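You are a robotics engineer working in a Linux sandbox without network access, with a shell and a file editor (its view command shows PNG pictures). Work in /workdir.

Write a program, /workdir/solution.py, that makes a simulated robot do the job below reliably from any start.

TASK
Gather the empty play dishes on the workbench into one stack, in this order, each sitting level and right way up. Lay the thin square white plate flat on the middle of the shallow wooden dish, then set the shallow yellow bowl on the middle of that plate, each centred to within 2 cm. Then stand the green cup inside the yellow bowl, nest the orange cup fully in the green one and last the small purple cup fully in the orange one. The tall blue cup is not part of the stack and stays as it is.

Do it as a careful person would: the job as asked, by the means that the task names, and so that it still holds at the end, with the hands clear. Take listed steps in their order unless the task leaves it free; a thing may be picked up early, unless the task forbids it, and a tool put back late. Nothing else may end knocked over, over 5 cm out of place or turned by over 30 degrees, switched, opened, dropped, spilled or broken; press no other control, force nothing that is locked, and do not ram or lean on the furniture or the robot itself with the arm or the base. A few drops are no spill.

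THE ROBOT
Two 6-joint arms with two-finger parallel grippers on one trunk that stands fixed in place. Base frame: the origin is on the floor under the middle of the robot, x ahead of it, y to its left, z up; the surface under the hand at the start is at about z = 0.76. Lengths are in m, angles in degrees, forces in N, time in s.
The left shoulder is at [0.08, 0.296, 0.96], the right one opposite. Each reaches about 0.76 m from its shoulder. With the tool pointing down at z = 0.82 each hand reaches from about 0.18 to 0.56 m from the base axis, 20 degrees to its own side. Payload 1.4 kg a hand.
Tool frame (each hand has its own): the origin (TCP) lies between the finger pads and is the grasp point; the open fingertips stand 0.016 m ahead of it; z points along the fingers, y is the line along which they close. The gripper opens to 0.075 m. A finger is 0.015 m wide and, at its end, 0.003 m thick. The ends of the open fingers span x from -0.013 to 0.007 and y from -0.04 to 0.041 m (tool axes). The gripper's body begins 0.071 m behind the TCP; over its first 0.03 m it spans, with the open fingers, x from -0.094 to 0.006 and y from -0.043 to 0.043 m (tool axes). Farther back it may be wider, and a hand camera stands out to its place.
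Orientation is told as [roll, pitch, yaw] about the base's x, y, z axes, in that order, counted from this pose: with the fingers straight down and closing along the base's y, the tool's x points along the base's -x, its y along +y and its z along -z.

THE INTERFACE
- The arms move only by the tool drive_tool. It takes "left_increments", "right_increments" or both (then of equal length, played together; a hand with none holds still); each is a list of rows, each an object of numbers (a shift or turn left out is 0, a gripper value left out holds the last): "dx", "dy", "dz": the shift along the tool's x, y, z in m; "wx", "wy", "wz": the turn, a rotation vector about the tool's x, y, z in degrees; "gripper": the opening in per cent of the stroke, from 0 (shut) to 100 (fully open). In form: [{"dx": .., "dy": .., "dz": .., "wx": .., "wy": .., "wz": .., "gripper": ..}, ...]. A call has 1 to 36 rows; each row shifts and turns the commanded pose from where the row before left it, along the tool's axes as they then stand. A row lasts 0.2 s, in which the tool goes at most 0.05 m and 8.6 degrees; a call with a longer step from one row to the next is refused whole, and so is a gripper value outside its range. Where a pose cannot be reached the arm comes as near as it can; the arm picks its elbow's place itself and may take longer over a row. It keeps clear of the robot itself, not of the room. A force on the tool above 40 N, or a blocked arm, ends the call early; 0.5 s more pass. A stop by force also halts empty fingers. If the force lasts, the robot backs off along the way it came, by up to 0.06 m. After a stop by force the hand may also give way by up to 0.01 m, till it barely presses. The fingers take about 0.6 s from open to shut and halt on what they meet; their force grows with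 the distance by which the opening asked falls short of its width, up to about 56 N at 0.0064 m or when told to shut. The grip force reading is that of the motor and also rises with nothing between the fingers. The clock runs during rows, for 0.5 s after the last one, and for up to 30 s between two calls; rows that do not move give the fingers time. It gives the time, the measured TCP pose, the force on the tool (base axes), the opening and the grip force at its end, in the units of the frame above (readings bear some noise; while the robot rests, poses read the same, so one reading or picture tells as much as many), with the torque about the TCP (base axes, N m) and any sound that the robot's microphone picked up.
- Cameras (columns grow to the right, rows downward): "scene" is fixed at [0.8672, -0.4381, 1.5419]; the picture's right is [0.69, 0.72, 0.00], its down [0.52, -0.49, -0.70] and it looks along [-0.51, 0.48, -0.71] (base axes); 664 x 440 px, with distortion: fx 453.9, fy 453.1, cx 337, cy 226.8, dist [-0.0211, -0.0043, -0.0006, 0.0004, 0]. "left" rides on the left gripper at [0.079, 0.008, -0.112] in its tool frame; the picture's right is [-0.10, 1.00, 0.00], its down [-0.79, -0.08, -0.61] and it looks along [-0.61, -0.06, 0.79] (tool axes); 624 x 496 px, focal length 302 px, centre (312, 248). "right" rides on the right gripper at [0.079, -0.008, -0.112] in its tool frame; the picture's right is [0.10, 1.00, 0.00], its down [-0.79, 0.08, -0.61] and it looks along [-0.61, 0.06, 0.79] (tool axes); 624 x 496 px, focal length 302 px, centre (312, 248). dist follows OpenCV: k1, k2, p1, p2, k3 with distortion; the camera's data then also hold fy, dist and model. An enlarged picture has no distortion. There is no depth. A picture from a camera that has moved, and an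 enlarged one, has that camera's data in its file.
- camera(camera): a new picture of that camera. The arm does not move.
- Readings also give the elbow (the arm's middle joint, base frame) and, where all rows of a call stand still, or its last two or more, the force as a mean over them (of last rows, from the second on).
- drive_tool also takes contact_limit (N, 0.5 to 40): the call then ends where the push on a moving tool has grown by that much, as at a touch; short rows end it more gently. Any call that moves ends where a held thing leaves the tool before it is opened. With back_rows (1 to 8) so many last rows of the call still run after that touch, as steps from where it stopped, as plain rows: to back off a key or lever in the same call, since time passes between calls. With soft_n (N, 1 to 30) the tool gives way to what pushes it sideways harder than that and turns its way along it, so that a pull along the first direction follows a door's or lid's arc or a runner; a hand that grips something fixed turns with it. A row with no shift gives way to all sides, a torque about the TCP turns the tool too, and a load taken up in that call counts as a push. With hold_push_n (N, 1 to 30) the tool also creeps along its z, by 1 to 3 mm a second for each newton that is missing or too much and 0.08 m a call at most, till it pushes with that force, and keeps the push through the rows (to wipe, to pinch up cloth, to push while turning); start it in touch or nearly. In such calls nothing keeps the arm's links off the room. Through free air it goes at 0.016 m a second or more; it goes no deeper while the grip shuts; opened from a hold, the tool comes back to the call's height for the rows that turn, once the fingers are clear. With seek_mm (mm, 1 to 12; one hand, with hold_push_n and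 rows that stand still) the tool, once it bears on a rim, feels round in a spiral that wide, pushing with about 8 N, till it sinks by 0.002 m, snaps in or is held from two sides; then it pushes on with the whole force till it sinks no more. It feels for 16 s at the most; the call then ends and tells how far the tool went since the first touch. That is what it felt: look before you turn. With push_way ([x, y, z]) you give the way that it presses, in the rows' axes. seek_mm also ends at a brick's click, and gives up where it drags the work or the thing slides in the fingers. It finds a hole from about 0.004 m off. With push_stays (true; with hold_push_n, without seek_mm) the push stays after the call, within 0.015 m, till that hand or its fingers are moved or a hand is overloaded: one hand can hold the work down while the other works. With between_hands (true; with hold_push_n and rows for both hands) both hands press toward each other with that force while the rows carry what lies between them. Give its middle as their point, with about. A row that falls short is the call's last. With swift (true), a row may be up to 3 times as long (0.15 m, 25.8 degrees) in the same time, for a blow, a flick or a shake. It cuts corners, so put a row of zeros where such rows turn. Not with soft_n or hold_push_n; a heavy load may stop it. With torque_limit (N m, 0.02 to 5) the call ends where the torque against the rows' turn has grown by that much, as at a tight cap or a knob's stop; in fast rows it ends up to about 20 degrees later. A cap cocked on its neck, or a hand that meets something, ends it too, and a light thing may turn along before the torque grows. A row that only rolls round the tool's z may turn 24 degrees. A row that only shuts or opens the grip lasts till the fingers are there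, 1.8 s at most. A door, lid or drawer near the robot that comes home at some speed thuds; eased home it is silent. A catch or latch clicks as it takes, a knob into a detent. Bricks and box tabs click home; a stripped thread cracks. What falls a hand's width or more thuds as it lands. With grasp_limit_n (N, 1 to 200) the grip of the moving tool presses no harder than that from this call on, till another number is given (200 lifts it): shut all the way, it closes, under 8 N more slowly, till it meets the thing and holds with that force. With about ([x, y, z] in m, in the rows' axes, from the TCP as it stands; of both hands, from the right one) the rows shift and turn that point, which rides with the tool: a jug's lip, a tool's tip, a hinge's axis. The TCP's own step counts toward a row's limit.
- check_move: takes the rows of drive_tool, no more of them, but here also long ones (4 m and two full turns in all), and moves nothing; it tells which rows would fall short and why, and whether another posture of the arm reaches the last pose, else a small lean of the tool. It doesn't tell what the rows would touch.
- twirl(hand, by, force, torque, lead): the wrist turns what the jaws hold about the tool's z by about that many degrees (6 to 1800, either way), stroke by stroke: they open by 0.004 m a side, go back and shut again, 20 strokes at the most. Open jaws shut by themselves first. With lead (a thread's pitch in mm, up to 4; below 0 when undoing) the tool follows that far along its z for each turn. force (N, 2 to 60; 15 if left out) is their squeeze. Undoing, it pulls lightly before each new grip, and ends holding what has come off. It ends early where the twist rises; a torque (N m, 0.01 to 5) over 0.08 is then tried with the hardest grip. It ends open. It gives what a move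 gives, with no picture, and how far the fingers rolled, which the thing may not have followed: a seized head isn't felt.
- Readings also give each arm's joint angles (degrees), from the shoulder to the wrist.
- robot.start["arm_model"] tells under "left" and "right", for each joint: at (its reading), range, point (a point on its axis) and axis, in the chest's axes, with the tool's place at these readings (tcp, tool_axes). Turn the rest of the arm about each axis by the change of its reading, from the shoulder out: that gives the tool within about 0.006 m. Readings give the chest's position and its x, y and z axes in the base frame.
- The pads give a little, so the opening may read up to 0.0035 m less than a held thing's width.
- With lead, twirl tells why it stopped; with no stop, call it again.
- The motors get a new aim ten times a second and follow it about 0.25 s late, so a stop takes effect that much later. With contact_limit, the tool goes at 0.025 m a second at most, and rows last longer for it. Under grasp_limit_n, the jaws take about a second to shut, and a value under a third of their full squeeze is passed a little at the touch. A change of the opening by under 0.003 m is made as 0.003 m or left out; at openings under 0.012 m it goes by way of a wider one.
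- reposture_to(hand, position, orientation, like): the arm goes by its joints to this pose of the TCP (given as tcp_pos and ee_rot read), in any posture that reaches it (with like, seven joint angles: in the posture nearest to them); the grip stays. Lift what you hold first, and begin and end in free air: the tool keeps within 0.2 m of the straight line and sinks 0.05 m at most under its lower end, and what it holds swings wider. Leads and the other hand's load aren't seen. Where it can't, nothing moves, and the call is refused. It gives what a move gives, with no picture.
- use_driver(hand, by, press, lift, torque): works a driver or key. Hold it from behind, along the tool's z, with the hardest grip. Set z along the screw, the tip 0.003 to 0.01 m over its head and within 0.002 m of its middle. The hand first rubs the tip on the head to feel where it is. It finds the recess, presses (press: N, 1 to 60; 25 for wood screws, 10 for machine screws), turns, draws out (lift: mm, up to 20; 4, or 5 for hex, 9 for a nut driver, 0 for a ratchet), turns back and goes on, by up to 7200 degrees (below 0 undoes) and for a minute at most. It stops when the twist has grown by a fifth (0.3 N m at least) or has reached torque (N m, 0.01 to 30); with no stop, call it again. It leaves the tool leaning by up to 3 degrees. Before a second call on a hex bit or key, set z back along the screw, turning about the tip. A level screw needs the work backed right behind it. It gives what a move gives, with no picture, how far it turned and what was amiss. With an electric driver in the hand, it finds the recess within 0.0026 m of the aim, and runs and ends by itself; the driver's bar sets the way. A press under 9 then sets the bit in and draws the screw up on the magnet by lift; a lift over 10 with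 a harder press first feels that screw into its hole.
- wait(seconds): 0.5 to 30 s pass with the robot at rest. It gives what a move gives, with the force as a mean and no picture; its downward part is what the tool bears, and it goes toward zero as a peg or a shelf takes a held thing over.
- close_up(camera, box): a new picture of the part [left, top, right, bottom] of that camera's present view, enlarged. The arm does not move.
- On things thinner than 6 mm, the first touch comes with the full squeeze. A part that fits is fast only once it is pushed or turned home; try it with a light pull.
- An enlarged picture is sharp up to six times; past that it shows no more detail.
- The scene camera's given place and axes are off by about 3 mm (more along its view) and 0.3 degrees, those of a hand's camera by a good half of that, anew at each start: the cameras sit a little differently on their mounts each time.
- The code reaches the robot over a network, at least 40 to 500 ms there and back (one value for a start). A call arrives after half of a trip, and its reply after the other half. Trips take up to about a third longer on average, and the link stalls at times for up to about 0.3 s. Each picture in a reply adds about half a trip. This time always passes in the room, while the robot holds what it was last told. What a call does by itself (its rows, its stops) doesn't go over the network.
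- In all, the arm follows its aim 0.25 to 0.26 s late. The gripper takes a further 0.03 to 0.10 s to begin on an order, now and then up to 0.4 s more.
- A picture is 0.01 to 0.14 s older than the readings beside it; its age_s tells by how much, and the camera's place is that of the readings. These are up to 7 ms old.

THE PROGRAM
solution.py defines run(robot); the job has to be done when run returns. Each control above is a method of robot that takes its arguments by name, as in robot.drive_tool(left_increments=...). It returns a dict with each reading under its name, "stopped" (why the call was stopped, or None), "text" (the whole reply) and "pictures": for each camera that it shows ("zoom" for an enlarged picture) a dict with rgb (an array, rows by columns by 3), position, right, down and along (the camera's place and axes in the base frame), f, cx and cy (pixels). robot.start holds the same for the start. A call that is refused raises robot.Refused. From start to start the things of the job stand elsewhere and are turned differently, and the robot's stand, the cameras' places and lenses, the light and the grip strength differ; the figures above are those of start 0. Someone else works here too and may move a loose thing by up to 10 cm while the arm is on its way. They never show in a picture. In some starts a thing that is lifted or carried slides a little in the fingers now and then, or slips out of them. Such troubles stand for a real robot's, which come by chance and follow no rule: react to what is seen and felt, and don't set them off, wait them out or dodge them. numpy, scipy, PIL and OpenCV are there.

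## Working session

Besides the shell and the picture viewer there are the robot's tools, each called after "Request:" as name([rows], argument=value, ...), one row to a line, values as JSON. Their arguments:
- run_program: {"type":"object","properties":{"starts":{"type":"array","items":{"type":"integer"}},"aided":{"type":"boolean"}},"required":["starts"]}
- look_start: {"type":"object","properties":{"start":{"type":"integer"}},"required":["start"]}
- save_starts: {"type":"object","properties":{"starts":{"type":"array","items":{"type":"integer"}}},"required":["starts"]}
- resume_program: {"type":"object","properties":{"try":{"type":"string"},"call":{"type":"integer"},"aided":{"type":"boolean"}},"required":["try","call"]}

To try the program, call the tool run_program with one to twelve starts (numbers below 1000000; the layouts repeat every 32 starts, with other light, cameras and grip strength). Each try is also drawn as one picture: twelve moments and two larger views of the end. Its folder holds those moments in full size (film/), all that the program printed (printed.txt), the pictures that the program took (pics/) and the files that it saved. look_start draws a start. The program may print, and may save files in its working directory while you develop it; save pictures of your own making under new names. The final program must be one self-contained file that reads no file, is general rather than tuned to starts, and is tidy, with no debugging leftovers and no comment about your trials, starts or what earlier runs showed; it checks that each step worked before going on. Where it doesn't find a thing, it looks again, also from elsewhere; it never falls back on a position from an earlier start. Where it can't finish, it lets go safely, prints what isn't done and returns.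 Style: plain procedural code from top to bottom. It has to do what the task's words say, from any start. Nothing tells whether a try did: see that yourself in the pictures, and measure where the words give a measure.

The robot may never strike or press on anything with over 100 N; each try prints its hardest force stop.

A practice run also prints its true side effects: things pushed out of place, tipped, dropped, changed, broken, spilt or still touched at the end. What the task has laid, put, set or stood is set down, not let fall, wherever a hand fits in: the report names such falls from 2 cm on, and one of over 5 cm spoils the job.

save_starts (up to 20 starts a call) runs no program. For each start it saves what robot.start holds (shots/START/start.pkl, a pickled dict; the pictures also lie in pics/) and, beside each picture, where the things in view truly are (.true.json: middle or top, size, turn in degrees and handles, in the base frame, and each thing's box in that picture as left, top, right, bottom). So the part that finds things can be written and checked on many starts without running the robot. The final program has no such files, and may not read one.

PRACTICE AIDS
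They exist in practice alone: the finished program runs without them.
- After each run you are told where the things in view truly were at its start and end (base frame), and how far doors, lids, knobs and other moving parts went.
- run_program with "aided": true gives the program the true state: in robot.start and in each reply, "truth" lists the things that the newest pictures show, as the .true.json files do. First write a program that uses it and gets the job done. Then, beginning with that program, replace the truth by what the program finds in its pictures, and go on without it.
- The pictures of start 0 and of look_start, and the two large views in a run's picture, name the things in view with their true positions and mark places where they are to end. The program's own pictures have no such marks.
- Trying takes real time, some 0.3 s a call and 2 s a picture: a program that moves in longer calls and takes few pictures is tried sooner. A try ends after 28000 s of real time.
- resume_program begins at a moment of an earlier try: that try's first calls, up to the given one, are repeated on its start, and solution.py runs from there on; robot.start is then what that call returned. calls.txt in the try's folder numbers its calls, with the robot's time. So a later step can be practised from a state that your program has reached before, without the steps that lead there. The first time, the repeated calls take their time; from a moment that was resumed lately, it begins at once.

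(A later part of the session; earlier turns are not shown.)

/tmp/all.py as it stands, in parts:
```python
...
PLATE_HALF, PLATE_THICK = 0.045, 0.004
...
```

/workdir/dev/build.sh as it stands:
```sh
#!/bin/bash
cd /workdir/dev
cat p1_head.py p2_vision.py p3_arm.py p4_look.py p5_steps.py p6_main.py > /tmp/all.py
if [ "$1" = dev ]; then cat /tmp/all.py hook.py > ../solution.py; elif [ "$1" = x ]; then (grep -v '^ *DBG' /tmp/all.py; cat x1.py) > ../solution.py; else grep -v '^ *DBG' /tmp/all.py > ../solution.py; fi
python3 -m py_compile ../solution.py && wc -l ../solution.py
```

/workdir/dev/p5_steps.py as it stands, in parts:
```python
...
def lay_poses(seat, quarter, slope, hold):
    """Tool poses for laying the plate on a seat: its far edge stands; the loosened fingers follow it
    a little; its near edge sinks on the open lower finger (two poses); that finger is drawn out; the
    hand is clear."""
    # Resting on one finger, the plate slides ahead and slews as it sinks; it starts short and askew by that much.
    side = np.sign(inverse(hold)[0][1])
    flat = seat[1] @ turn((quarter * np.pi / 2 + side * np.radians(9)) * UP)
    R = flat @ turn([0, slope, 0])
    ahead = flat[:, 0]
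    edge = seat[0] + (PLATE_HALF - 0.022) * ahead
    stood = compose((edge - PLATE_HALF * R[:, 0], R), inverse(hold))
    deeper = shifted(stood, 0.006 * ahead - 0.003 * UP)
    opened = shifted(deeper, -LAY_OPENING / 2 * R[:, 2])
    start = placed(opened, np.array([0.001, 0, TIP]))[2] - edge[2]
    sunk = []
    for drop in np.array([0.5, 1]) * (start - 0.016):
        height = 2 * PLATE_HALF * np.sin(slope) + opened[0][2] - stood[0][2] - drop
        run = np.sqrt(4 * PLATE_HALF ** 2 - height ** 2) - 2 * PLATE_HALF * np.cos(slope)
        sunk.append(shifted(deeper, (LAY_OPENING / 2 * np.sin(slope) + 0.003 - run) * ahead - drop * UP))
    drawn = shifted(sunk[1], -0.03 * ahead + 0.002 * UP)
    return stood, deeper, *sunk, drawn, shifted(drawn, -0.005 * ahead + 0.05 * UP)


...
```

```bash
cd /workdir; cat dev/p6_main.py dev/hook.py; cat dev/st.sh
```

```text
# ---------------------------------------------------------------- the job

def begin(robot):
    job = SimpleNamespace(robot=robot, now=dict(robot.start), things={}, box=None, held=None, refuge=None,
                          kind="plate", active="left", tried={kind: [] for kind in ORDER})
    job.eye = np.array(robot.start["pictures"]["scene"]["position"], float)
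    job.error = {hand: (np.zeros(3), np.eye(3)) for hand in SHOULDERS}
    job.lead = {hand: np.zeros(6) for hand in SHOULDERS}
    job.gain = {name: colour_gain(picture, np.ones(3)) for name, picture in robot.start["pictures"].items()}
    return job


def still_there(job, view, kind):
    """Whether a level piece is seen about where it was; its place is brought up to date."""
    known = job.things[kind]
    starts = [known] + [start for start, _ in search(view, kind, known[0][2], near(known[0], 0.025))]
    fits = [fit(view, kind, start, (0.005, 0.0005, 0.3, 5), occluders(job, kind)) for start in starts]
    pose, agree, seen = max(fits, key=agreement)
    if convincing(agree, seen):
        job.things[kind] = upright(*pose[0][:2], known[0][2], yaw_of(pose[1]))
    return convincing(agree, seen)


def settled(job, view, kind, pose):
    """The pose of a cup that sits all the way down, as told by the middle of its rim alone."""
    p, R = seat_of(job, kind)
    height, axis = ROUND[kind][2], R[:, 2]
    ray = placed(pose, height * UP) - view["pos"]
    rim = view["pos"] + ray * ((p - view["pos"]) @ axis + height) / (ray @ axis)
    if np.linalg.norm(rim - p - height * axis) > 0.007:
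        return pose
    if kind == "green":
        return swivelled(job, pose, rim)
    return rim - height * axis, levelling(pose[1][:, 2], axis) @ pose[1]


def measure(job, view, kind):
    """Measure how a piece sits in the stack.  Returns whether it is seen there."""
    if kind in ("plate", "bowl") and (still_there(job, view, kind) or kind != stacked(job)[-1]):
        return True
    known, others = job.things[kind], occluders(job, kind)
    seat = seat_of(job, kind) if support_of(kind) in job.things else known
    spread = (0.003, 0.008, 4, 10) if kind in NESTED else (0.004, 0.002, 4, 10)
    if kind not in CUPS:
        spread = (0.01, 0.003, 6, 10)
    starts = [known] + search_across(view, [(kind, known)], others, 0.03, 1)
    pose, agree, seen = best_fit(view, kind, (seat[0], known[1]), spread, others, starts)
    if convincing(agree, seen):
        supported = kind in CUPS and support_of(kind) in job.things
        job.things[kind] = settled(job, view, kind, pose) if supported else pose
    return convincing(agree, seen)


def stacked(job):
    """The pieces that lie on the dish, from the bottom up."""
    if "dish" not in job.things:
        return []
    return [kind for kind in ORDER[1:] if kind in job.things and on_dish(job, job.things[kind])]


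def fault(job, kind):
    """What is wrong with a piece's place in the stack, or None."""
    if kind not in stacked(job) or support_of(kind) not in ["dish"] + stacked(job):
        return "is not in the stack"
    p, R = compose(inverse(seat_of(job, kind)), job.things[kind])
    if p[2] > (0.011 if kind in NESTED else 0.008):
        return "does not sit all the way down"
    if np.hypot(*p[:2]) > (0.019 if kind == "plate" else 0.015):
        return "is off the middle"
    if tilt_of(R) > (3 if kind == "bowl" else 9):
        return "is not level"
    return None


def cups_seated(job):
    return "green" in stacked(job) and not any(fault(job, kind) for kind in stacked(job) if kind in CUPS)


def leaning(job):
    return cups_seated(job) and tilt_of(job.things["green"][1]) > MOST_LEAN[stacked(job)[-1]]


def worth_straightening(job):
    """Whether the cups lean in the bowl or have pushed it off the middle.  The last tries are kept for the latter."""
    left = MOST_TRIES - len(job.tried["green"])
    return job.held is None and cups_seated(job) and (left > 1 and fault(job, "bowl") or left > 3 and leaning(job))


def check_stack(job):
    """Find the dish and measure what lies on it.  A top piece that is not seen there is forgotten."""
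    stack, before = stacked(job), job.things.get("dish")
    view = before and scene_view(job, before[0] + 0.03 * UP)
    if not before or not still_there(job, view, "dish"):
        load = {kind: job.things.pop(kind) for kind in stack}
        find(job, "dish")
        job.things.update(load)
        view = scene_view(job, job.things["dish"][0] + 0.03 * UP)
    for kind in stack:
        job.things[kind] = shifted(job.things[kind], job.things["dish"][0] - before[0])
    for kind in stack:
        if not measure(job, view, kind) and kind == stack[-1]:
            del job.things[kind]
    DBG2(job)


def survey(job):
    """Take the free hands out of the way and look where everything is."""
    for hand in SHOULDERS:
        if job.held is None or job.held.hand != hand:
            park(job, hand)
    scene_view(job)
    if not job.things:
        find(job, "plate")
    if job.things.get("plate", (UP,))[0][2] == PERCH:
        job.things["blue"] = upright(*job.things["plate"][0][:2], BENCH)
    check_stack(job)
    job.box = job.box or find_box(job.scene, job.things["dish"][0])
    if job.held is None:
        for kind in ORDER[1:]:
            if kind not in stacked(job) and not (kind in job.things and still_there(job, job.scene, kind)):
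                find(job, kind)


def next_piece(job):
    """The top piece of the stack if it is worth setting again, else the first that is missing, or None."""
    stack = stacked(job)
    if job.held is None and stack and stack[-1] != "plate" and fault(job, stack[-1]) and len(job.tried[stack[-1]]) < 4:
        return stack[-1]
    return next((kind for kind in ORDER[1:] if kind not in stack), None)


def back_off(job):
    """Get the hands away from the pieces after a step went wrong."""
    if job.held is not None:
        grip(job, job.held.hand, 0.0, 0.0)
        if not holding(job, job.held.hand):
            job.held = None
    if job.refuge is not None:
        hand, pose = job.refuge
        job.refuge = None
        drive(job, hand, [pose], 0.008)
    if job.held is not None:
        stand_by(job)


def give_up(job):
    """Empty the hands safely and take them clear."""
    for _ in range(3):
        try:
            back_off(job)
            if job.held is not None:
                set_aside(job)
            for hand in SHOULDERS:
                park(job, hand)
            return
        except Trouble as trouble:
            print(f"Could not let go: {trouble}.")


def run(robot):
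    job = begin(robot)
    while len(job.tried[job.kind]) < MOST_TRIES:
        try:
            back_off(job)
            survey(job)
            kind = next_piece(job)
            if worth_straightening(job):
                job.kind = "green"
                straighten_cups(job)
            elif kind is None:
                break
            elif job.held is not None and job.held.kind != kind:
                job.kind = kind
                set_aside(job)
            elif kind == "plate":
                job.kind = kind
                if job.held is None:
                    take_plate(job)
                lay_plate(job)
            else:
                job.kind = kind
                if job.held is None:
                    take_vessel(job, kind)
                stack_vessel(job)
        except Trouble as trouble:
            print(f"Trying again: {trouble}.")
            DBG3(job, trouble)
        job.tried[job.kind].append(tool(job, job.active)[1])
    else:
        give_up(job)
    faults = [f"the {kind} {fault(job, kind)}" for kind in ORDER[1:] if fault(job, kind)]
    faults += [f"the cups lean by {tilt_of(job.things['green'][1]):.0f} degrees"] if leaning(job) else []
    print("Not done: " + "; ".join(faults) + "." if faults else "The stack is complete.")


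# ---------------------------------------------------------------- DEV HOOK
import pickle as _pk, os as _os, sys as _sys, traceback as _tb
np.set_printoptions(precision=1, suppress=True, linewidth=200)
_N = {'art tile':'plate','coin dish':'dish','bubble trough':'bowl','big nesting cup':'green','middle nesting cup':'orange','small nesting cup':'purple','plastic cup':'blue'}
_S = SimpleNamespace(job=None, n=0, log=[], calls=0, T={}, sum=[])
_print = print
def print(*a, **k):
    t = ' '.join(map(str, a))
    if t.startswith(('Trying', 'Could', 'Trace', 'The ', 'Not ', 'SUM')): _S.sum.append(f"{_S.job.now['clock']:.0f}s v{_S.n} " + t[-400:])
    with open('log.txt', 'a') as f: f.write(t + '\n')
_drive = drive
def drive(job, hand, poses, step, opening=None):
    _S.goal = poses[-1]
    _drive(job, hand, poses, step, opening)
_fit, _begin, _send, _run, _correct, _make_view = fit, begin, send, run, correct, make_view
def begin(robot):
    _S.job = _begin(robot); return _S.job
def make_view(picture, gain):
    v = _make_view(picture, gain); _S.n += 1; v['n'] = _S.n; v['gain'] = gain
    for t in _S.job.now.get('truth', []):
        if t['name'] in _N: _S.T[_N[t['name']]] = t
    cv2.imwrite(f'v{_S.n:03d}.jpg', picture['rgb'][..., ::-1], [cv2.IMWRITE_JPEG_QUALITY, 97])
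    v['pic'] = {k: x for k, x in picture.items() if k != 'rgb'}
    return v
def fit(view, kind, prior, spread, others=(), start=None):
    r = _fit(view, kind, prior, spread, others, start)
    (p, R), a, s = r
    f = _sys._getframe(1)
    while f.f_code.co_name in ('<genexpr>', '<listcomp>', 'best_fit'): f = f.f_back
    by = f.f_code.co_name
    line = f"  v{view['n']:03d} {by[:10]:10s} {kind:6s} a {a:.2f} s {s:.2f} dp {(p - prior[0]) * 1000} dr {np.degrees(rotvec_of(R @ prior[1].T))}"
    if kind in _S.T:
        t = _S.T[kind]; c = p + R[:, 2] * corners(kind)[:, 2].max() / 2
        line += f" | true {np.array(t['centre']) * 1000} tilt {t['tilt']} err {(c - t['centre']) * 1000}"
    print(line)
    _S.log.append(dict(n=view['n'], kind=kind, prior=prior, spread=spread, others=list(others), start=start, result=r, pic=view['pic'], gain=view['gain'],
                       pos=view['pos'], axes=view['axes'], free=np.packbits(view['free'] > 0.5), T=dict(_S.T), by=by))
    return r
def correct(job, hand, pose):
    _correct(job, hand, pose); print(f"     error {hand} {job.error[hand][0] * 1000} {np.degrees(rotvec_of(job.error[hand][1]))}")
def send(job, hand, rows, **options):
    try: _send(job, hand, rows, **options)
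    finally:
        n = job.now; f = _sys._getframe(1); name = "send"
        while f.f_code.co_name in ('drive', 'reach', 'travel', 'grip', 'touch_down', 'release', 'let_go'): name = f.f_code.co_name; f = f.f_back
        print(f"{n['clock']:6.1f} {f.f_code.co_name}:{name} {hand[0]} rows {len(rows)} at {tool(job, hand)[0] * 1000} miss {(tool(job, hand)[0] - _S.goal[0]) * 1000} F {np.array(n[hand + '_contact_force'])} open {n[hand + '_opening'] * 1000:.1f} gf {n[hand + '_gripper_force']} q {np.round(joints_for(hand, *read_pose(job, hand))).astype(int)}",
              n['text'][:200].replace('\n', ' ') if n['stopped'] or 'reach' in n['text'] else '')
def run(robot):
    try: _run(robot)
    except Exception: print(_tb.format_exc())
    _print(*_S.sum, sep='\n')
    _pk.dump(_S.log, open('fits.pkl', 'wb'))
def DBG2(job):
    line = []
    for k in stacked(job):
        if support_of(k) not in job.things: continue
        p, R = compose(inverse(seat_of(job, k)), job.things[k]); t = _S.T.get(k)
        d = f"{np.hypot(*(np.array(t['centre']) - _S.T[support_of(k)]['centre'])[:2]) * 1000:.0f}" if t else ''
        line.append(f"{k[:2]} {np.hypot(*p[:2]) * 1000:.0f}/{d}mm {tilt_of(job.things[k][1]):.1f}/{t['tilt'] if t else ''}d" + (f" z{p[2]*1000:.0f}" if k in NESTED else ''))
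    if line: print('SEAT', ' | '.join(line))
def DBG3(job, trouble):
    if 'stopped' in str(trouble):
        job.now.update(job.robot.wait(seconds=1)); scene_view(job); hand_view(job, job.active)
#!/bin/bash
# st.sh run-number : short summary of each start
for d in /workdir/runs/$1_*; do echo "== $(basename $d) $(grep -o '^ *[0-9]*\.[0-9] ' $d/log.txt | tail -1)s green: $(grep -h '^SEAT.*gr ' $d/log.txt | awk -F'|' '{split($3,a," "); printf "%s%s ", (NF==3?"g":NF==4?"o":"p"), a[3]}')"; grep -h '^SEAT' $d/log.txt | tail -1 | cut -c6-; done
```

```bash
cd /workdir/dev; cat t27.py; python3 t27.py 048; python3 t27.py 049; python3 t27.py 047 2>/dev/null
```

```text
import sys,pickle,glob,re
exec(open('/workdir/dev/show.py').read().split("if __name__")[0])
np.set_printoptions(precision=1,suppress=True,linewidth=200)
best=lambda L:max(L,key=lambda x:x['result'][1])
rows=[]
for run in sorted(sum((glob.glob(f'/workdir/runs/{a}*') for a in sys.argv[1:]),[])):
    try: log=pickle.load(open(run+'/fits.pkl','rb'))
    except Exception: continue
    W=[e for e in log if e['by']=='watch_plate' and e['kind']=='plate']
    if not W: continue
    n=W[-1]['n']; w=best([e for e in W if e['n']==n]); R=w['result'][0][1]
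    after=[e for e in log if e['n']>n and e['kind']=='plate' and e['by'] in('still_there','measure')]
    dish=[e for e in log if e['n']>n and e['kind']=='dish']
    if not after or not dish: continue
    a=best([e for e in after if e['n']==after[0]['n']]); d=best([e for e in dish if e['n']==dish[0]['n']])
    ahead=unit(R[:,2]*[1,1,0]); side=np.cross(UP,ahead); slope=tilt_of(R)
    est=a['result'][0][0]-d['result'][0][0]
    tr=np.array(a['T']['plate']['centre'])-a['T']['dish']['centre'] if a['T'] else est
    cam=unit((w['pos']-d['result'][0][0])); ch=unit(cam*[1,1,0])
    # which side is the hand on
    at=[l for l in open(run+'/log.txt') if 'let_plate_down:grip' in l]
    at=np.array(re.search(r'at \[(.*?)\]',at[0]).group(1).split(),float)/1000 if at else d['result'][0][0]
    sg=np.sign((at-d['result'][0][0])@side)
    verr=(placed(w['result'][0],0.002*UP)-d['result'][0][0]-(np.array(w['T']['plate']['centre'])-w['T']['dish']['centre']+0.006*UP)) if w['T'] else np.zeros(3)
    yaw=(np.degrees(yaw_of(a['result'][0][1])-np.arctan2(ahead[1],ahead[0]))+45)%90-45
    print(f"{run[-12:]:>13} slope {slope:.0f} final ahead {tr@ahead*1000:5.1f} tohand {tr@side*sg*1000:5.1f} |{np.hypot(*tr[:2])*1000:3.0f}| yaw {yaw*sg:5.1f} | watch err ahead {verr@ahead*1000:5.1f} tohand {verr@side*sg*1000:5.1f} z {verr[2]*1000:5.1f} | est err {np.hypot(*(est-tr)[:2])*1000:.0f}")
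    rows.append([tr@ahead*1000,tr@side*sg*1000,yaw*sg])
print(np.mean(rows,0),np.std(rows,0))
 048_start104 slope 47 final ahead   7.3 tohand   2.8 |  8| yaw -15.3 | watch err ahead   0.8 tohand  -2.2 z  -1.4 | est err 2
 048_start105 slope 61 final ahead  10.1 tohand  -4.3 | 11| yaw -10.3 | watch err ahead  -4.4 tohand   8.4 z -17.8 | est err 0
 /048_start13 slope 39 final ahead   2.3 tohand   4.9 |  5| yaw -16.1 | watch err ahead   1.3 tohand  -2.0 z  -1.6 | est err 0
 s/048_start2 slope 61 final ahead  12.5 tohand  -1.1 | 13| yaw  -6.7 | watch err ahead  -2.1 tohand  -1.4 z  -1.2 | est err 0
 048_start200 slope 48 final ahead   3.2 tohand   3.1 |  4| yaw -17.0 | watch err ahead  -1.8 tohand   0.1 z  -0.4 | est err 2
 048_start221 slope 55 final ahead   0.2 tohand   5.8 |  6| yaw -14.7 | watch err ahead   0.1 tohand  -0.0 z  -1.1 | est err 1
 048_start229 slope 47 final ahead   4.9 tohand   2.3 |  5| yaw -15.2 | watch err ahead   0.4 tohand  -1.9 z  -1.1 | est err 0
 048_start246 slope 40 final ahead  -2.8 tohand  -0.2 |  3| yaw  -8.0 | watch err ahead   1.1 tohand   0.6 z  -1.3 | est err 0
[  4.7   1.7 -12.9] [4.8 3.1 3.7]
 049_start201 slope 62 final ahead   5.2 tohand   5.0 |  7| yaw -15.9 | watch err ahead  -0.4 tohand  -0.3 z  -1.1 | est err 1
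 049_start202 slope 62 final ahead  11.0 tohand   2.7 | 11| yaw  -9.3 | watch err ahead  -0.1 tohand  -1.1 z  -1.1 | est err 0
 049_start203 slope 64 final ahead  11.5 tohand   5.7 | 13| yaw -10.6 | watch err ahead  -0.2 tohand  -0.9 z  -1.8 | est err 0
 049_start204 slope 62 final ahead  13.1 tohand   3.6 | 14| yaw -11.2 | watch err ahead  -1.5 tohand  -1.7 z  -2.0 | est err 0
 049_start205 slope 41 final ahead   5.3 tohand   2.4 |  6| yaw -15.6 | watch err ahead  -1.4 tohand  -0.3 z  -1.0 | est err 0
 049_start206 slope 42 final ahead   4.1 tohand  -0.5 |  4| yaw -10.7 | watch err ahead  -0.7 tohand  -1.8 z   0.6 | est err 1
 049_start207 slope 47 final ahead   7.6 tohand  -0.9 |  8| yaw -13.9 | watch err ahead  -1.4 tohand   0.3 z  -1.4 | est err 1
 049_start241 slope 62 final ahead   7.2 tohand   5.4 |  9| yaw -14.9 | watch err ahead   0.2 tohand  -0.6 z   0.2 | est err 0
[  8.1   2.9 -12.8] [3.1 2.4 2.4]
nan nan
```

```bash
cd /workdir/dev; python3 - <<'E'
s=open('p5_steps.py').read()
s=s.replace("edge = seat[0] + (PLATE_HALF - 0.022) * ahead","edge = seat[0] + (PLATE_HALF - 0.01 - 0.015 * slope) * ahead")
open('p5_steps.py','w').write(s)
E
./build.sh dev
```

```text
1623 ../solution.py
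```

Request:
run_program(starts=[208,209,210,211,212,213,214,215,216,217,218,219], aided=true)

```text
start 208: the program ran to its end; ended at 424 s after 236 calls; force stops 0; side effects: none; picture: runs/050_start208/film.png
truly, at the start (base frame, m): art tile middle [0.5, -0.25, 0.862], turned 90.0 degrees; coin dish middle [0.468, -0.103, 0.766], turned 60.0 degrees; bubble trough middle [0.454, 0.078, 0.781], turned 168.0 degrees; big nesting cup middle [0.406, 0.249, 0.79], turned 29.0 degrees; bubble cup top [0.454, 0.078, 0.764], turned 168.0 degrees; middle nesting cup middle [0.306, -0.092, 0.788], turned -3.0 degrees; small nesting cup middle [0.325, 0.002, 0.786], turned -175.0 degrees; nest cup top [0.306, -0.092, 0.764], turned -3.0 degrees; plastic cup middle [0.5, -0.25, 0.81], turned 90.0 degrees; rechargeable cell middle [0.597, -0.345, 0.791], turned -90.0 degrees; circuit board contact flap middle [0.66, -0.452, 0.83], turned to -0.0 degrees (shut 0.0, open 115.0); game disc middle [0.64, 0.099, 0.791], turned -90.0 degrees
truly, at the end (base frame, m): art tile middle [0.476, -0.103, 0.766], turned 55.0 degrees; coin dish middle [0.468, -0.103, 0.766], turned 59.0 degrees; bubble trough middle [0.478, -0.104, 0.789], turned 95.0 degrees; big nesting cup middle [0.477, -0.104, 0.807], turned -90.0 degrees; bubble cup top [0.478, -0.104, 0.772], turned 95.0 degrees; middle nesting cup middle [0.477, -0.105, 0.809], turned 12.0 degrees; nest cup top [0.478, -0.104, 0.78], turned -90.0 degrees; small nesting cup middle [0.478, -0.106, 0.811], turned 161.0 degrees; nest cup top [0.478, -0.105, 0.784], turned 12.0 degrees; plastic cup middle [0.5, -0.25, 0.81], turned 90.0 degrees; circuit board contact flap middle [0.66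, -0.452, 0.83], turned to -0.0 degrees (shut 0.0, open 115.0); rechargeable cell middle [0.597, -0.345, 0.791], turned -90.0 degrees
truly, parts that move: circuit board contact flap turns from 0 (shut) to 115 (open) degrees: -0 at the start, -0 to -0 on the way, -0 at the end; disc polisher lid turns from 0 (shut) to 100 (open) degrees: -0 at the start, -0 to -0 on the way, -0 at the end; counting coin bank reset button slides from 0 (shut) to 3 (open) mm: -0 at the start, -0 to -0 on the way, -0 at the end; disc polisher crank turns from 0 (shut) to 360 (open) degrees: 0 at the start, 0 to 0 on the way, 0 at the end; toy safe number button slides from 0 (shut) to 3 (open) mm: -0 at the start, -0 to -0 on the way, -0 at the end; cell tester test button slides from 0 (shut) to 3 (open) mm: -0 at the start, -0 to -0 on the way, -0 at the end; cell tester contact flap turns from 0 (shut) to 115 (open) degrees: -0 at the start, -0 to -0 on the way, -0 at the end
423s v76 The stack is complete.

start 209: the program ran to its end; ended at 449 s after 220 calls; force stops 0; side effects: none; picture: runs/050_start209/film.png
truly, at the start (base frame, m): art tile middle [0.55, -0.25, 0.862], turned 90.0 degrees; coin dish middle [0.528, -0.004, 0.766], turned -160.0 degrees; bubble trough middle [0.539, 0.18, 0.781], turned -177.0 degrees; big nesting cup middle [0.383, 0.143, 0.79], turned -4.0 degrees; bubble cup top [0.539, 0.18, 0.764], turned -177.0 degrees; middle nesting cup middle [0.383, -0.144, 0.788], turned -54.0 degrees; nest cup top [0.383, 0.143, 0.764], turned -4.0 degrees; small nesting cup middle [0.369, -0.021, 0.786], turned -68.0 degrees; nest cup top [0.383, -0.144, 0.764], turned -54.0 degrees; plastic cup middle [0.55, -0.25, 0.81],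 turned 90.0 degrees
truly, at the end (base frame, m): art tile middle [0.527, -0.01, 0.766], turned 115.0 degrees; coin dish middle [0.528, -0.004, 0.766], turned -160.0 degrees; bubble trough middle [0.524, -0.006, 0.789], turned -173.0 degrees; big nesting cup middle [0.524, -0.007, 0.807], turned -29.0 degrees; bubble cup top [0.524, -0.006, 0.772], turned -173.0 degrees; middle nesting cup middle [0.522, -0.008, 0.809], turned 48.0 degrees; nest cup top [0.524, -0.006, 0.781], turned -29.0 degrees; small nesting cup middle [0.522, -0.008, 0.811], turned 6.0 degrees; nest cup top [0.522, -0.007, 0.785], turned 48.0 degrees
truly, parts that move: disc polisher lid turns from 0 (shut) to 100 (open) degrees: -0 at the start, -0 to -0 on the way, -0 at the end; disc polisher crank turns from 0 (shut) to 360 (open) degrees: 0 at the start, 0 to 0 on the way, 0 at the end; cell tester contact flap turns from 0 (shut) to 115 (open) degrees: -0 at the start, -0 to -0 on the way, -0 at the end; cell tester test button slides from 0 (shut) to 3 (open) mm: -0 at the start, -0 to -0 on the way, -0 at the end; orange bench drawer slides from 0 (shut) to 400 (open) mm: 0 at the start, 0 to 0 on the way, 0 at the end; toy safe number button slides from 0 (shut) to 3 (open) mm: -0 at the start, -0 to -0 on the way, -0 at the end; yellow bench drawer slides from 0 (shut) to 400 (open) mm: 0 at the start, 0 to 0 on the way, 0 at the end; circuit board contact flap turns from 0 (shut) to 115 (open) degrees: -0 at the start, -0 to -0 on the way, -0 at the end
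447s v67 The stack is complete.

start 210: the program ran to its end; ended at 549 s after 242 calls; force stops 0; side effects: none; picture: runs/050_start210/film.png
truly, at the start (base frame, m): art tile middle [0.5, -0.3, 0.862], turned 90.0 degrees; coin dish middle [0.477, 0.03, 0.766], turned -171.0 degrees; bubble trough middle [0.497, 0.262, 0.781], turned -9.0 degrees; big nesting cup middle [0.5, 0.402, 0.79], turned -75.0 degrees; bubble cup top [0.497, 0.262, 0.764], turned -9.0 degrees; middle nesting cup middle [0.311, 0.151, 0.788], turned -94.0 degrees; nest cup top [0.5, 0.402, 0.764], turned -75.0 degrees; small nesting cup middle [0.377, 0.24, 0.786], turned -94.0 degrees; nest cup top [0.311, 0.151, 0.764], turned -94.0 degrees; plastic cup middle [0.5, -0.3, 0.81], turned 90.0 degrees; rechargeable cell middle [0.597, -0.395, 0.791], turned -90.0 degrees; cell tester test button middle [0.61, -0.3, 0.789], slid to -0.0 (shut 0.0, open 0.003); rechargeable cell middle [0.639, -0.395, 0.791], turned -90.0 degrees; game disc middle [0.64, 0.255, 0.791], turned -90.0 degrees; circuit board contact flap middle [0.66, -0.502, 0.83], turned to -0.0 degrees (shut 0.0, open 115.0); disc stand middle [0.64, 0.255, 0.778], turned 90.0 degrees
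truly, at the end (base frame, m): art tile middle [0.48, 0.022, 0.766], turned 101.0 degrees; coin dish middle [0.477, 0.03, 0.766], turned -171.0 degrees; bubble trough middle [0.472, 0.016, 0.789], turned -82.0 degrees; big nesting cup middle [0.472, 0.016, 0.807], turned -106.0 degrees; middle nesting cup middle [0.471, 0.016, 0.809], turned 56.0 degrees; small nesting cup middle [0.47, 0.017, 0.811], turned 39.0 degrees; plastic cup middle [0.5, -0.301, 0.81], turned 90.0 degrees
truly, parts that move: cell tester test button slides from 0 (shut) to 3 (open) mm: -0 at the start, -0 to -0 on the way, -0 at the end; circuit board contact flap turns from 0 (shut) to 115 (open) degrees: -0 at the start, -0 to -0 on the way, -0 at the end; disc polisher lid turns from 0 (shut) to 100 (open) degrees: -0 at the start, -0 to -0 on the way, -0 at the end; disc polisher crank turns from 0 (shut) to 360 (open) degrees: 0 at the start, 0 to 0 on the way, 0 at the end; counting coin bank reset button slides from 0 (shut) to 3 (open) mm: -0 at the start, -0 to -0 on the way, -0 at the end; toy safe number button slides from 0 (shut) to 3 (open) mm: -0 at the start, -0 to -0 on the way, -0 at the end; cell tester contact flap turns from 0 (shut) to 115 (open) degrees: -0 at the start, -0 to -0 on the way, -0 at the end; orange bench drawer slides from 0 (shut) to 400 (open) mm: 0 at the start, 0 to 0 on the way, 0 at the end
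323s v53 Trying again: the orange is not where it was.
370s v58 Trying again: the orange is not where it was.
420s v63 Trying again: the orange is not where it was.
469s v68 Trying again: the orange is not where it was.
548s v76 The stack is complete.

start 211: the program ran to its end; ended at 198 s after 74 calls; force stops 0; side effects: none; picture: runs/050_start211/film.png
truly, at the start (base frame, m): art tile middle [0.55, -0.3, 0.862], turned 90.0 degrees; coin dish middle [0.525, 0.004, 0.766], turned -82.0 degrees; bubble trough middle [0.538, 0.164, 0.781], turned 34.0 degrees; big nesting cup middle [0.393, 0.215, 0.79], turned 45.0 degrees; bubble cup top [0.538, 0.164, 0.764], turned 34.0 degrees; middle nesting cup middle [0.386, -0.033, 0.788], turned -75.0 degrees; nest cup top [0.393, 0.215, 0.764], turned 45.0 degrees; small nesting cup middle [0.357, 0.079, 0.786], turned 174.0 degrees; nest cup top [0.386, -0.033, 0.764], turned -75.0 degrees; plastic cup middle [0.55, -0.3, 0.81], turned 90.0 degrees; rechargeable cell middle [0.647, -0.395, 0.791], turned -90.0 degrees
truly, at the end (base frame, m): art tile middle [0.55, -0.3, 0.862], turned 90.0 degrees; coin dish middle [0.525, 0.004, 0.766], turned -82.0 degrees; bubble trough middle [0.538, 0.164, 0.781], turned 34.0 degrees; big nesting cup middle [0.393, 0.215, 0.79], turned 45.0 degrees; bubble cup top [0.538, 0.164, 0.764], turned 34.0 degrees; middle nesting cup middle [0.386, -0.033, 0.788], turned -75.0 degrees; nest cup top [0.393, 0.215, 0.764], turned 45.0 degrees; small nesting cup middle [0.357, 0.079, 0.786], turned 174.0 degrees; nest cup top [0.386, -0.033, 0.764], turned -75.0 degrees; plastic cup middle [0.55, -0.3, 0.81], turned 90.0 degrees; rechargeable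 cell middle [0.647, -0.395, 0.791], turned -90.0 degrees
truly, parts that move: circuit board contact flap turns from 0 (shut) to 115 (open) degrees: -0 at the start, -0 to -0 on the way, -0 at the end; circuit board power switch turns from 0 (shut) to 50 (open) degrees: -0 at the start, -0 to -0 on the way, -0 at the end
31s v13 Trying again: the plate is not where it was.
58s v17 Trying again: the plate is not where it was.
84s v21 Trying again: the plate is not where it was.
110s v25 Trying again: the plate is not where it was.
136s v29 Trying again: the plate is not where it was.
161s v33 Trying again: the plate is not where it was.
187s v37 Trying again: the plate is not where it was.
198s v37 Not done: the plate is not in the stack; the bowl is not in the stack; the green is not in the stack; the orange is not in the stack; the purple is not in the stack.

start 212: the program ran to its end; ended at 420 s after 242 calls; force stops 0; side effects: none; picture: runs/050_start212/film.png
truly, at the start (base frame, m): art tile middle [0.6, -0.3, 0.862], turned 90.0 degrees; coin dish middle [0.577, 0.062, 0.766], turned 82.0 degrees; bubble trough middle [0.605, 0.232, 0.781], turned -172.0 degrees; big nesting cup middle [0.456, 0.383, 0.79], turned 1.0 degrees; bubble cup top [0.605, 0.232, 0.764], turned -172.0 degrees; middle nesting cup middle [0.435, 0.048, 0.788], turned 64.0 degrees; nest cup top [0.456, 0.383, 0.764], turned 1.0 degrees; small nesting cup middle [0.471, 0.228, 0.786], turned 15.0 degrees; nest cup top [0.435, 0.048, 0.764], turned 64.0 degrees; plastic cup middle [0.6, -0.3, 0.81], turned 90.0 degrees
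truly, at the end (base frame, m): art tile middle [0.573, 0.054, 0.766], turned 86.0 degrees; coin dish middle [0.577, 0.062, 0.766], turned 82.0 degrees; bubble trough middle [0.576, 0.057, 0.789], turned -171.0 degrees; big nesting cup middle [0.576, 0.057, 0.807], turned 52.0 degrees; bubble cup top [0.576, 0.057, 0.772], turned -171.0 degrees; middle nesting cup middle [0.576, 0.059, 0.809], turned 24.0 degrees; nest cup top [0.575, 0.057, 0.781], turned 52.0 degrees; small nesting cup middle [0.577, 0.058, 0.811], turned 87.0 degrees; nest cup top [0.576, 0.059, 0.785], turned 24.0 degrees
truly, parts that move: disc polisher lid turns from 0 (shut) to 100 (open) degrees: -0 at the start, -0 to -0 on the way, -0 at the end; disc polisher crank turns from 0 (shut) to 360 (open) degrees: 0 at the start, 0 to 0 on the way, 0 at the end; counting coin bank reset button slides from 0 (shut) to 3 (open) mm: -0 at the start, -0 to -0 on the way, -0 at the end; toy safe number button slides from 0 (shut) to 3 (open) mm: -0 at the start, -0 to -0 on the way, -0 at the end; cell tester test button slides from 0 (shut) to 3 (open) mm: -0 at the start, -0 to -0 on the way, -0 at the end; cell tester contact flap turns from 0 (shut) to 115 (open) degrees: -0 at the start, -0 to -0 on the way, -0 at the end; orange bench drawer slides from 0 (shut) to 400 (open) mm: 0 at the start, 0 to 0 on the way, 0 at the end
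419s v76 The stack is complete.

start 213: the program ran to its end; ended at 392 s after 210 calls; force stops 0; side effects: none; picture: runs/050_start213/film.png
truly, at the start (base frame, m): art tile middle [0.55, -0.2, 0.862], turned 90.0 degrees; coin dish middle [0.519, 0.046, 0.766], turned -144.0 degrees; bubble trough middle [0.542, 0.268, 0.781], turned 1.0 degrees; big nesting cup middle [0.453, 0.418, 0.79], turned 30.0 degrees; bubble cup top [0.542, 0.268, 0.764], turned 1.0 degrees; middle nesting cup middle [0.404, 0.21, 0.788], turned 79.0 degrees; nest cup top [0.453, 0.418, 0.764], turned 30.0 degrees; small nesting cup middle [0.44, 0.302, 0.786], turned -179.0 degrees; nest cup top [0.404, 0.21, 0.764], turned 79.0 degrees; plastic cup middle [0.55, -0.2, 0.81], turned 90.0 degrees; rechargeable cell middle [0.647, -0.295, 0.791], turned -90.0 degrees; circuit board contact flap middle [0.71, -0.402, 0.83], turned to -0.0 degrees (shut 0.0, open 115.0); rechargeable cell middle [0.689, -0.295, 0.791], turned -90.0 degrees
truly, at the end (base frame, m): art tile middle [0.522, 0.055, 0.766], turned 116.0 degrees; coin dish middle [0.519, 0.046, 0.766], turned -144.0 degrees; bubble trough middle [0.523, 0.056, 0.789], turned 7.0 degrees; big nesting cup middle [0.523, 0.056, 0.807], turned -58.0 degrees; middle nesting cup middle [0.523, 0.058, 0.809], turned -2.0 degrees; nest cup top [0.523, 0.056, 0.781], turned -58.0 degrees; small nesting cup middle [0.523, 0.058, 0.811], turned 63.0 degrees; nest cup top [0.523, 0.057, 0.784], turned -2.0 degrees
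truly, parts that move: circuit board contact flap turns from 0 (shut) to 115 (open) degrees: -0 at the start, -0 to -0 on the way, -0 at the end; cell tester test button slides from 0 (shut) to 3 (open) mm: -0 at the start, -0 to -0 on the way, -0 at the end; cell tester contact flap turns from 0 (shut) to 115 (open) degrees: -0 at the start, -0 to -0 on the way, -0 at the end; disc polisher crank turns from 0 (shut) to 360 (open) degrees: 0 at the start, 0 to 0 on the way, 0 at the end; disc polisher lid turns from 0 (shut) to 100 (open) degrees: -0 at the start, -0 to -0 on the way, -0 at the end; orange bench drawer slides from 0 (shut) to 400 (open) mm: 0 at the start, 0 to 0 on the way, 0 at the end; toy safe number button slides from 0 (shut) to 3 (open) mm: -0 at the start, -0 to -0 on the way, -0 at the end; counting coin bank reset button slides from 0 (shut) to 3 (open) mm: -0 at the start, -0 to -0 on the way, -0 at the end
116s v21 Trying again: the left arm was stopped: stopped in row 7 (left hand): the held thing left the tool; the commanded pose is now the measured one.
391s v67 The stack is complete.

start 214: the program ran to its end; ended at 375 s after 217 calls; force stops 0; side effects: none; picture: runs/050_start214/film.png
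truly, at the start (base frame, m): art tile middle [0.6, -0.25, 0.862], turned 90.0 degrees; coin dish middle [0.567, -0.017, 0.766], turned -55.0 degrees; bubble trough middle [0.601, 0.148, 0.781], turned 3.0 degrees; big nesting cup middle [0.466, 0.285, 0.79], turned -68.0 degrees; bubble cup top [0.601, 0.148, 0.764], turned 3.0 degrees; middle nesting cup middle [0.43, 0.033, 0.788], turned 90.0 degrees; small nesting cup middle [0.499, 0.153, 0.786], turned 173.0 degrees; nest cup top [0.43, 0.033, 0.764], turned 90.0 degrees; plastic cup middle [0.6, -0.25, 0.81], turned 90.0 degrees
truly, at the end (base frame, m): art tile middle [0.568, -0.009, 0.766], turned 23.0 degrees; coin dish middle [0.567, -0.017, 0.766], turned -56.0 degrees; bubble trough middle [0.57, -0.01, 0.789], turned 7.0 degrees; big nesting cup middle [0.569, -0.009, 0.807], turned -174.0 degrees; bubble cup top [0.57, -0.01, 0.772], turned 7.0 degrees; middle nesting cup middle [0.569, -0.008, 0.809], turned 114.0 degrees; nest cup top [0.57, -0.01, 0.781], turned -174.0 degrees; small nesting cup middle [0.568, -0.008, 0.811], turned -160.0 degrees; nest cup top [0.57, -0.009, 0.784], turned 114.0 degrees
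truly, parts that move: cell tester test button slides from 0 (shut) to 3 (open) mm: -0 at the start, -0 to -0 on the way, -0 at the end; circuit board contact flap turns from 0 (shut) to 115 (open) degrees: -0 at the start, -0 to -0 on the way, -0 at the end; cell tester contact flap turns from 0 (shut) to 115 (open) degrees: -0 at the start, -0 to -0 on the way, -0 at the end; disc polisher lid turns from 0 (shut) to 100 (open) degrees: -0 at the start, -0 to -0 on the way, -0 at the end; disc polisher crank turns from 0 (shut) to 360 (open) degrees: 0 at the start, 0 to 0 on the way, 0 at the end; orange bench drawer slides from 0 (shut) to 400 (open) mm: 0 at the start, 0 to 0 on the way, 0 at the end; toy safe number button slides from 0 (shut) to 3 (open) mm: -0 at the start, -0 to -0 on the way, -0 at the end; counting coin bank reset button slides from 0 (shut) to 3 (open) mm: -0 at the start, -0 to -0 on the way, -0 at the end
232s v50 Trying again: the orange is not where it was.
375s v73 The stack is complete.

start 215: the program ran to its end; ended at 437 s after 233 calls; force stops 0; side effects: none; picture: runs/050_start215/film.png
truly, at the start (base frame, m): art tile middle [0.55, -0.3, 0.862], turned 90.0 degrees; coin dish middle [0.511, 0.061, 0.766], turned 87.0 degrees; bubble trough middle [0.558, 0.308, 0.781], turned -173.0 degrees; big nesting cup middle [0.416, 0.392, 0.79], turned -133.0 degrees; bubble cup top [0.558, 0.308, 0.764], turned -173.0 degrees; middle nesting cup middle [0.369, 0.088, 0.788], turned 58.0 degrees; nest cup top [0.416, 0.392, 0.764], turned -133.0 degrees; small nesting cup middle [0.42, 0.266, 0.786], turned -83.0 degrees; plastic cup middle [0.55, -0.3, 0.81], turned 90.0 degrees; rechargeable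 cell middle [0.647, -0.395, 0.791], turned -90.0 degrees; cell tester test button middle [0.66, -0.3, 0.789], slid to -0.0 (shut 0.0, open 0.003); rechargeable cell middle [0.689, -0.395, 0.791], turned -90.0 degrees
truly, at the end (base frame, m): art tile middle [0.506, 0.065, 0.766], turned 76.0 degrees; coin dish middle [0.511, 0.061, 0.766], turned 86.0 degrees; bubble trough middle [0.507, 0.062, 0.789], turned 172.0 degrees; big nesting cup middle [0.507, 0.062, 0.807], turned -75.0 degrees; middle nesting cup middle [0.506, 0.063, 0.809], turned 28.0 degrees; small nesting cup middle [0.505, 0.064, 0.811], turned -19.0 degrees; plastic cup middle [0.55, -0.3, 0.81], turned 90.0 degrees
truly, parts that move: cell tester test button slides from 0 (shut) to 3 (open) mm: -0 at the start, -0 to -0 on the way, -0 at the end; cell tester contact flap turns from 0 (shut) to 115 (open) degrees: -0 at the start, -0 to -0 on the way, -0 at the end; circuit board contact flap turns from 0 (shut) to 115 (open) degrees: -0 at the start, -0 to -0 on the way, -0 at the end; disc polisher lid turns from 0 (shut) to 100 (open) degrees: -0 at the start, -0 to -0 on the way, -0 at the end; disc polisher crank turns from 0 (shut) to 360 (open) degrees: 0 at the start, 0 to 0 on the way, 0 at the end; orange bench drawer slides from 0 (shut) to 400 (open) mm: 0 at the start, 0 to 0 on the way, 0 at the end; toy safe door turns from 0 (shut) to 110 (open) degrees: 0 at the start, 0 to 0 on the way, 0 at the end; toy safe number button slides from 0 (shut) to 3 (open) mm: -0 at the start, -0 to -0 on the way, -0 at the end
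247s v44 Trying again: the orange is not where it was.
436s v75 The stack is complete.

start 216: the program ran to its end; ended at 413 s after 219 calls; force stops 0; side effects: none; picture: runs/050_start216/film.png
truly, at the start (base frame, m): art tile middle [0.5, -0.25, 0.862], turned 90.0 degrees; coin dish middle [0.538, -0.052, 0.766], turned 76.0 degrees; bubble trough middle [0.556, 0.201, 0.781], turned -168.0 degrees; big nesting cup middle [0.466, 0.338, 0.79], turned 159.0 degrees; bubble cup top [0.556, 0.201, 0.764], turned -168.0 degrees; middle nesting cup middle [0.323, -0.086, 0.788], turned 112.0 degrees; nest cup top [0.466, 0.338, 0.764], turned 159.0 degrees; small nesting cup middle [0.406, 0.131, 0.786], turned 9.0 degrees; nest cup top [0.323, -0.086, 0.764], turned 112.0 degrees; plastic cup middle [0.5, -0.25, 0.81], turned 90.0 degrees; rechargeable cell middle [0.597, -0.345, 0.791], turned -90.0 degrees; circuit board contact flap middle [0.66, -0.452, 0.83], turned to -0.0 degrees (shut 0.0, open 115.0); rechargeable cell middle [0.639, -0.345, 0.791], turned -90.0 degrees; cell tester test button middle [0.61, -0.25, 0.789], slid to -0.0 (shut 0.0, open 0.003)
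truly, at the end (base frame, m): art tile middle [0.547, -0.05, 0.766], turned 66.0 degrees; coin dish middle [0.538, -0.052, 0.766], turned 76.0 degrees; bubble trough middle [0.547, -0.053, 0.789], turned 138.0 degrees; big nesting cup middle [0.547, -0.053, 0.807], turned -153.0 degrees; bubble cup top [0.547, -0.053, 0.772], turned 138.0 degrees; middle nesting cup middle [0.546, -0.051, 0.809], turned 4.0 degrees; nest cup top [0.546, -0.054, 0.781], turned -153.0 degrees; small nesting cup middle [0.547, -0.051, 0.811], turned 38.0 degrees; nest cup top [0.546, -0.052, 0.784], turned 4.0 degrees; plastic cup middle [0.5, -0.25, 0.81], turned 90.0 degrees; circuit board contact flap middle [0.66, -0.452, 0.83], turned to -0.0 degrees (shut 0.0, open 115.0); rechargeable cell middle [0.597, -0.345, 0.791], turned -90.0 degrees
truly, parts that move: circuit board contact flap turns from 0 (shut) to 115 (open) degrees: -0 at the start, -0 to -0 on the way, -0 at the end; cell tester test button slides from 0 (shut) to 3 (open) mm: -0 at the start, -0 to -0 on the way, -0 at the end; disc polisher lid turns from 0 (shut) to 100 (open) degrees: -0 at the start, -0 to -0 on the way, -0 at the end; counting coin bank reset button slides from 0 (shut) to 3 (open) mm: -0 at the start, -0 to -0 on the way, -0 at the end; disc polisher crank turns from 0 (shut) to 360 (open) degrees: 0 at the start, 0 to 0 on the way, 0 at the end; cell tester contact flap turns from 0 (shut) to 115 (open) degrees: -0 at the start, -0 to -0 on the way, -0 at the end; orange bench drawer slides from 0 (shut) to 400 (open) mm: 0 at the start, 0 to 0 on the way, 0 at the end; toy safe number button slides from 0 (shut) to 3 (open) mm: -0 at the start, -0 to -0 on the way, -0 at the end
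344s v61 Trying again: the purple is not where it was.
412s v74 The stack is complete.

start 217: the program ran to its end; ended at 313 s after 179 calls; force stops 0; side effects: none; picture: runs/050_start217/film.png
truly, at the start (base frame, m): art tile middle [0.55, -0.2, 0.862], turned 90.0 degrees; coin dish middle [0.506, 0.047, 0.766], turned -82.0 degrees; bubble trough middle [0.52, 0.216, 0.781], turned -15.0 degrees; big nesting cup middle [0.461, 0.404, 0.79], turned 123.0 degrees; bubble cup top [0.52, 0.216, 0.764], turned -15.0 degrees; middle nesting cup middle [0.369, -0.001, 0.788], turned 95.0 degrees; nest cup top [0.461, 0.404, 0.764], turned 123.0 degrees; small nesting cup middle [0.387, 0.281, 0.786], turned -167.0 degrees; nest cup top [0.369, -0.001, 0.764], turned 95.0 degrees; plastic cup middle [0.55, -0.2, 0.81], turned 90.0 degrees; rechargeable cell middle [0.647, -0.295, 0.791], turned -90.0 degrees; game disc middle [0.69, 0.229, 0.791], turned -90.0 degrees; disc stand middle [0.69, 0.229, 0.778], turned 90.0 degrees
truly, at the end (base frame, m): art tile middle [0.503, 0.056, 0.766], turned 94.0 degrees; coin dish middle [0.506, 0.047, 0.766], turned -82.0 degrees; bubble trough middle [0.505, 0.054, 0.789], turned -56.0 degrees; big nesting cup middle [0.505, 0.054, 0.807], turned 151.0 degrees; middle nesting cup middle [0.505, 0.056, 0.809], turned 155.0 degrees; small nesting cup middle [0.506, 0.056, 0.811], turned -87.0 degrees; nest cup top [0.505, 0.056, 0.785], turned 155.0 degrees
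truly, parts that move: cell tester test button slides from 0 (shut) to 3 (open) mm: -0 at the start, -0 to -0 on the way, -0 at the end; circuit board contact flap turns from 0 (shut) to 115 (open) degrees: -0 at the start, -0 to -0 on the way, -0 at the end; cell tester contact flap turns from 0 (shut) to 115 (open) degrees: -0 at the start, -0 to -0 on the way, -0 at the end; disc polisher lid turns from 0 (shut) to 100 (open) degrees: -0 at the start, -0 to -0 on the way, -0 at the end; disc polisher crank turns from 0 (shut) to 360 (open) degrees: 0 at the start, 0 to 0 on the way, 0 at the end; orange bench drawer slides from 0 (shut) to 400 (open) mm: 0 at the start, 0 to 0 on the way, 0 at the end; toy safe number button slides from 0 (shut) to 3 (open) mm: -0 at the start, -0 to -0 on the way, -0 at the end
313s v57 The stack is complete.

start 218: the program ran to its end; ended at 338 s after 193 calls; force stops 0; side effects: none; picture: runs/050_start218/film.png
truly, at the start (base frame, m): art tile middle [0.5, -0.2, 0.862], turned 90.0 degrees; coin dish middle [0.463, 0.141, 0.766], turned -112.0 degrees; bubble trough middle [0.474, 0.32, 0.781], turned 44.0 degrees; big nesting cup middle [0.42, 0.504, 0.79], turned 155.0 degrees; bubble cup top [0.474, 0.32, 0.764], turned 44.0 degrees; middle nesting cup middle [0.319, 0.121, 0.788], turned 160.0 degrees; nest cup top [0.42, 0.504, 0.764], turned 155.0 degrees; small nesting cup middle [0.34, 0.364, 0.786], turned -51.0 degrees; plastic cup middle [0.5, -0.2, 0.81], turned 90.0 degrees; rechargeable cell middle [0.597, -0.295, 0.791], turned -90.0 degrees; cell tester test button middle [0.61, -0.2, 0.789], slid to -0.0 (shut 0.0, open 0.003); rechargeable cell middle [0.639, -0.295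, 0.791], turned -90.0 degrees; cell rack middle [0.66, -0.295, 0.769], turned -90.0 degrees; cell tester middle [0.65, -0.2, 0.798], turned -90.0 degrees; rechargeable cell middle [0.681, -0.295, 0.791], turned -90.0 degrees; cell tester contact flap middle [0.69, -0.2, 0.84], turned to -0.0 degrees (shut 0.0, open 115.0)
truly, at the end (base frame, m): art tile middle [0.457, 0.136, 0.766], turned 74.0 degrees; coin dish middle [0.463, 0.141, 0.766], turned -112.0 degrees; bubble trough middle [0.452, 0.137, 0.789], turned 40.0 degrees; big nesting cup middle [0.452, 0.138, 0.807], turned 119.0 degrees; bubble cup top [0.452, 0.137, 0.772], turned 40.0 degrees; middle nesting cup middle [0.453, 0.139, 0.808], turned -7.0 degrees; small nesting cup middle [0.452, 0.14, 0.81], turned 41.0 degrees
truly, parts that move: cell tester test button slides from 0 (shut) to 3 (open) mm: -0 at the start, -0 to -0 on the way, -0 at the end; cell tester contact flap turns from 0 (shut) to 115 (open) degrees: -0 at the start, -0 to -0 on the way, -0 at the end; disc polisher lid turns from 0 (shut) to 100 (open) degrees: -0 at the start, -0 to -0 on the way, -0 at the end; disc polisher crank turns from 0 (shut) to 360 (open) degrees: 0 at the start, 0 to 0 on the way, 0 at the end; counting coin bank reset button slides from 0 (shut) to 3 (open) mm: -0 at the start, -0 to -0 on the way, -0 at the end; toy safe number button slides from 0 (shut) to 3 (open) mm: -0 at the start, -0 to -0 on the way, -0 at the end; orange bench drawer slides from 0 (shut) to 400 (open) mm: 0 at the start, 0 to 0 on the way, 0 at the end
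95s v18 Trying again: the bowl is not where it was.
337s v61 The stack is complete.

start 219: the program ran to its end; ended at 432 s after 229 calls; force stops 0; side effects: none; picture: runs/050_start219/film.png
truly, at the start (base frame, m): art tile middle [0.5, -0.3, 0.862], turned 90.0 degrees; coin dish middle [0.474, -0.121, 0.766], turned 112.0 degrees; bubble trough middle [0.481, 0.086, 0.781], turned 93.0 degrees; big nesting cup middle [0.503, 0.218, 0.79], turned -3.0 degrees; bubble cup top [0.481, 0.086, 0.764], turned 93.0 degrees; middle nesting cup middle [0.325, -0.121, 0.788], turned 1.0 degrees; nest cup top [0.503, 0.218, 0.764], turned -3.0 degrees; small nesting cup middle [0.377, 0.055, 0.786], turned -178.0 degrees; nest cup top [0.325, -0.121, 0.764], turned 1.0 degrees; plastic cup middle [0.5, -0.3, 0.81], turned 90.0 degrees; cell tester test button middle [0.61, -0.3, 0.789], slid to -0.0 (shut 0.0, open 0.003); disc polisher lid middle [0.701, -0.1, 0.849], turned to -0.0 degrees (shut 0.0, open 100.0); rechargeable cell middle [0.597, -0.395, 0.791], turned -90.0 degrees; disc polisher crank middle [0.705, -0.2, 0.822], turned to 0.0 degrees (shut 0.0, open 360.0); cell tester middle [0.65, -0.3, 0.798], turned -90.0 degrees
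truly, at the end (base frame, m): art tile middle [0.482, -0.128, 0.766], turned 115.0 degrees; coin dish middle [0.474, -0.121, 0.766], turned 112.0 degrees; bubble trough middle [0.48, -0.129, 0.789], turned 81.0 degrees; big nesting cup middle [0.48, -0.129, 0.807], turned 38.0 degrees; middle nesting cup middle [0.481, -0.128, 0.809], turned 125.0 degrees; nest cup top [0.48, -0.13, 0.781], turned 38.0 degrees; small nesting cup middle [0.481, -0.127, 0.811], turned 156.0 degrees; nest cup top [0.48, -0.129, 0.785], turned 125.0 degrees; plastic cup middle [0.501, -0.302, 0.81], turned 90.0 degrees; rechargeable cell middle [0.597, -0.395, 0.791], turned -90.0 degrees; circuit board contact flap middle [0.66, -0.502, 0.83], turned to -0.0 degrees (shut 0.0, open 115.0)
truly, parts that move: cell tester test button slides from 0 (shut) to 3 (open) mm: -0 at the start, -0 to -0 on the way, -0 at the end; disc polisher lid turns from 0 (shut) to 100 (open) degrees: -0 at the start, -0 to -0 on the way, -0 at the end; disc polisher crank turns from 0 (shut) to 360 (open) degrees: 0 at the start, 0 to 0 on the way, 0 at the end; circuit board contact flap turns from 0 (shut) to 115 (open) degrees: -0 at the start, -0 to -0 on the way, -0 at the end; counting coin bank reset button slides from 0 (shut) to 3 (open) mm: -0 at the start, -0 to -0 on the way, -0 at the end; toy safe number button slides from 0 (shut) to 3 (open) mm: -0 at the start, -0 to -0 on the way, -0 at the end; cell tester contact flap turns from 0 (shut) to 115 (open) degrees: -0 at the start, -0 to -0 on the way, -0 at the end; orange bench drawer slides from 0 (shut) to 400 (open) mm: 0 at the start, 0 to 0 on the way, 0 at the end
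431s v70 The stack is complete.
```

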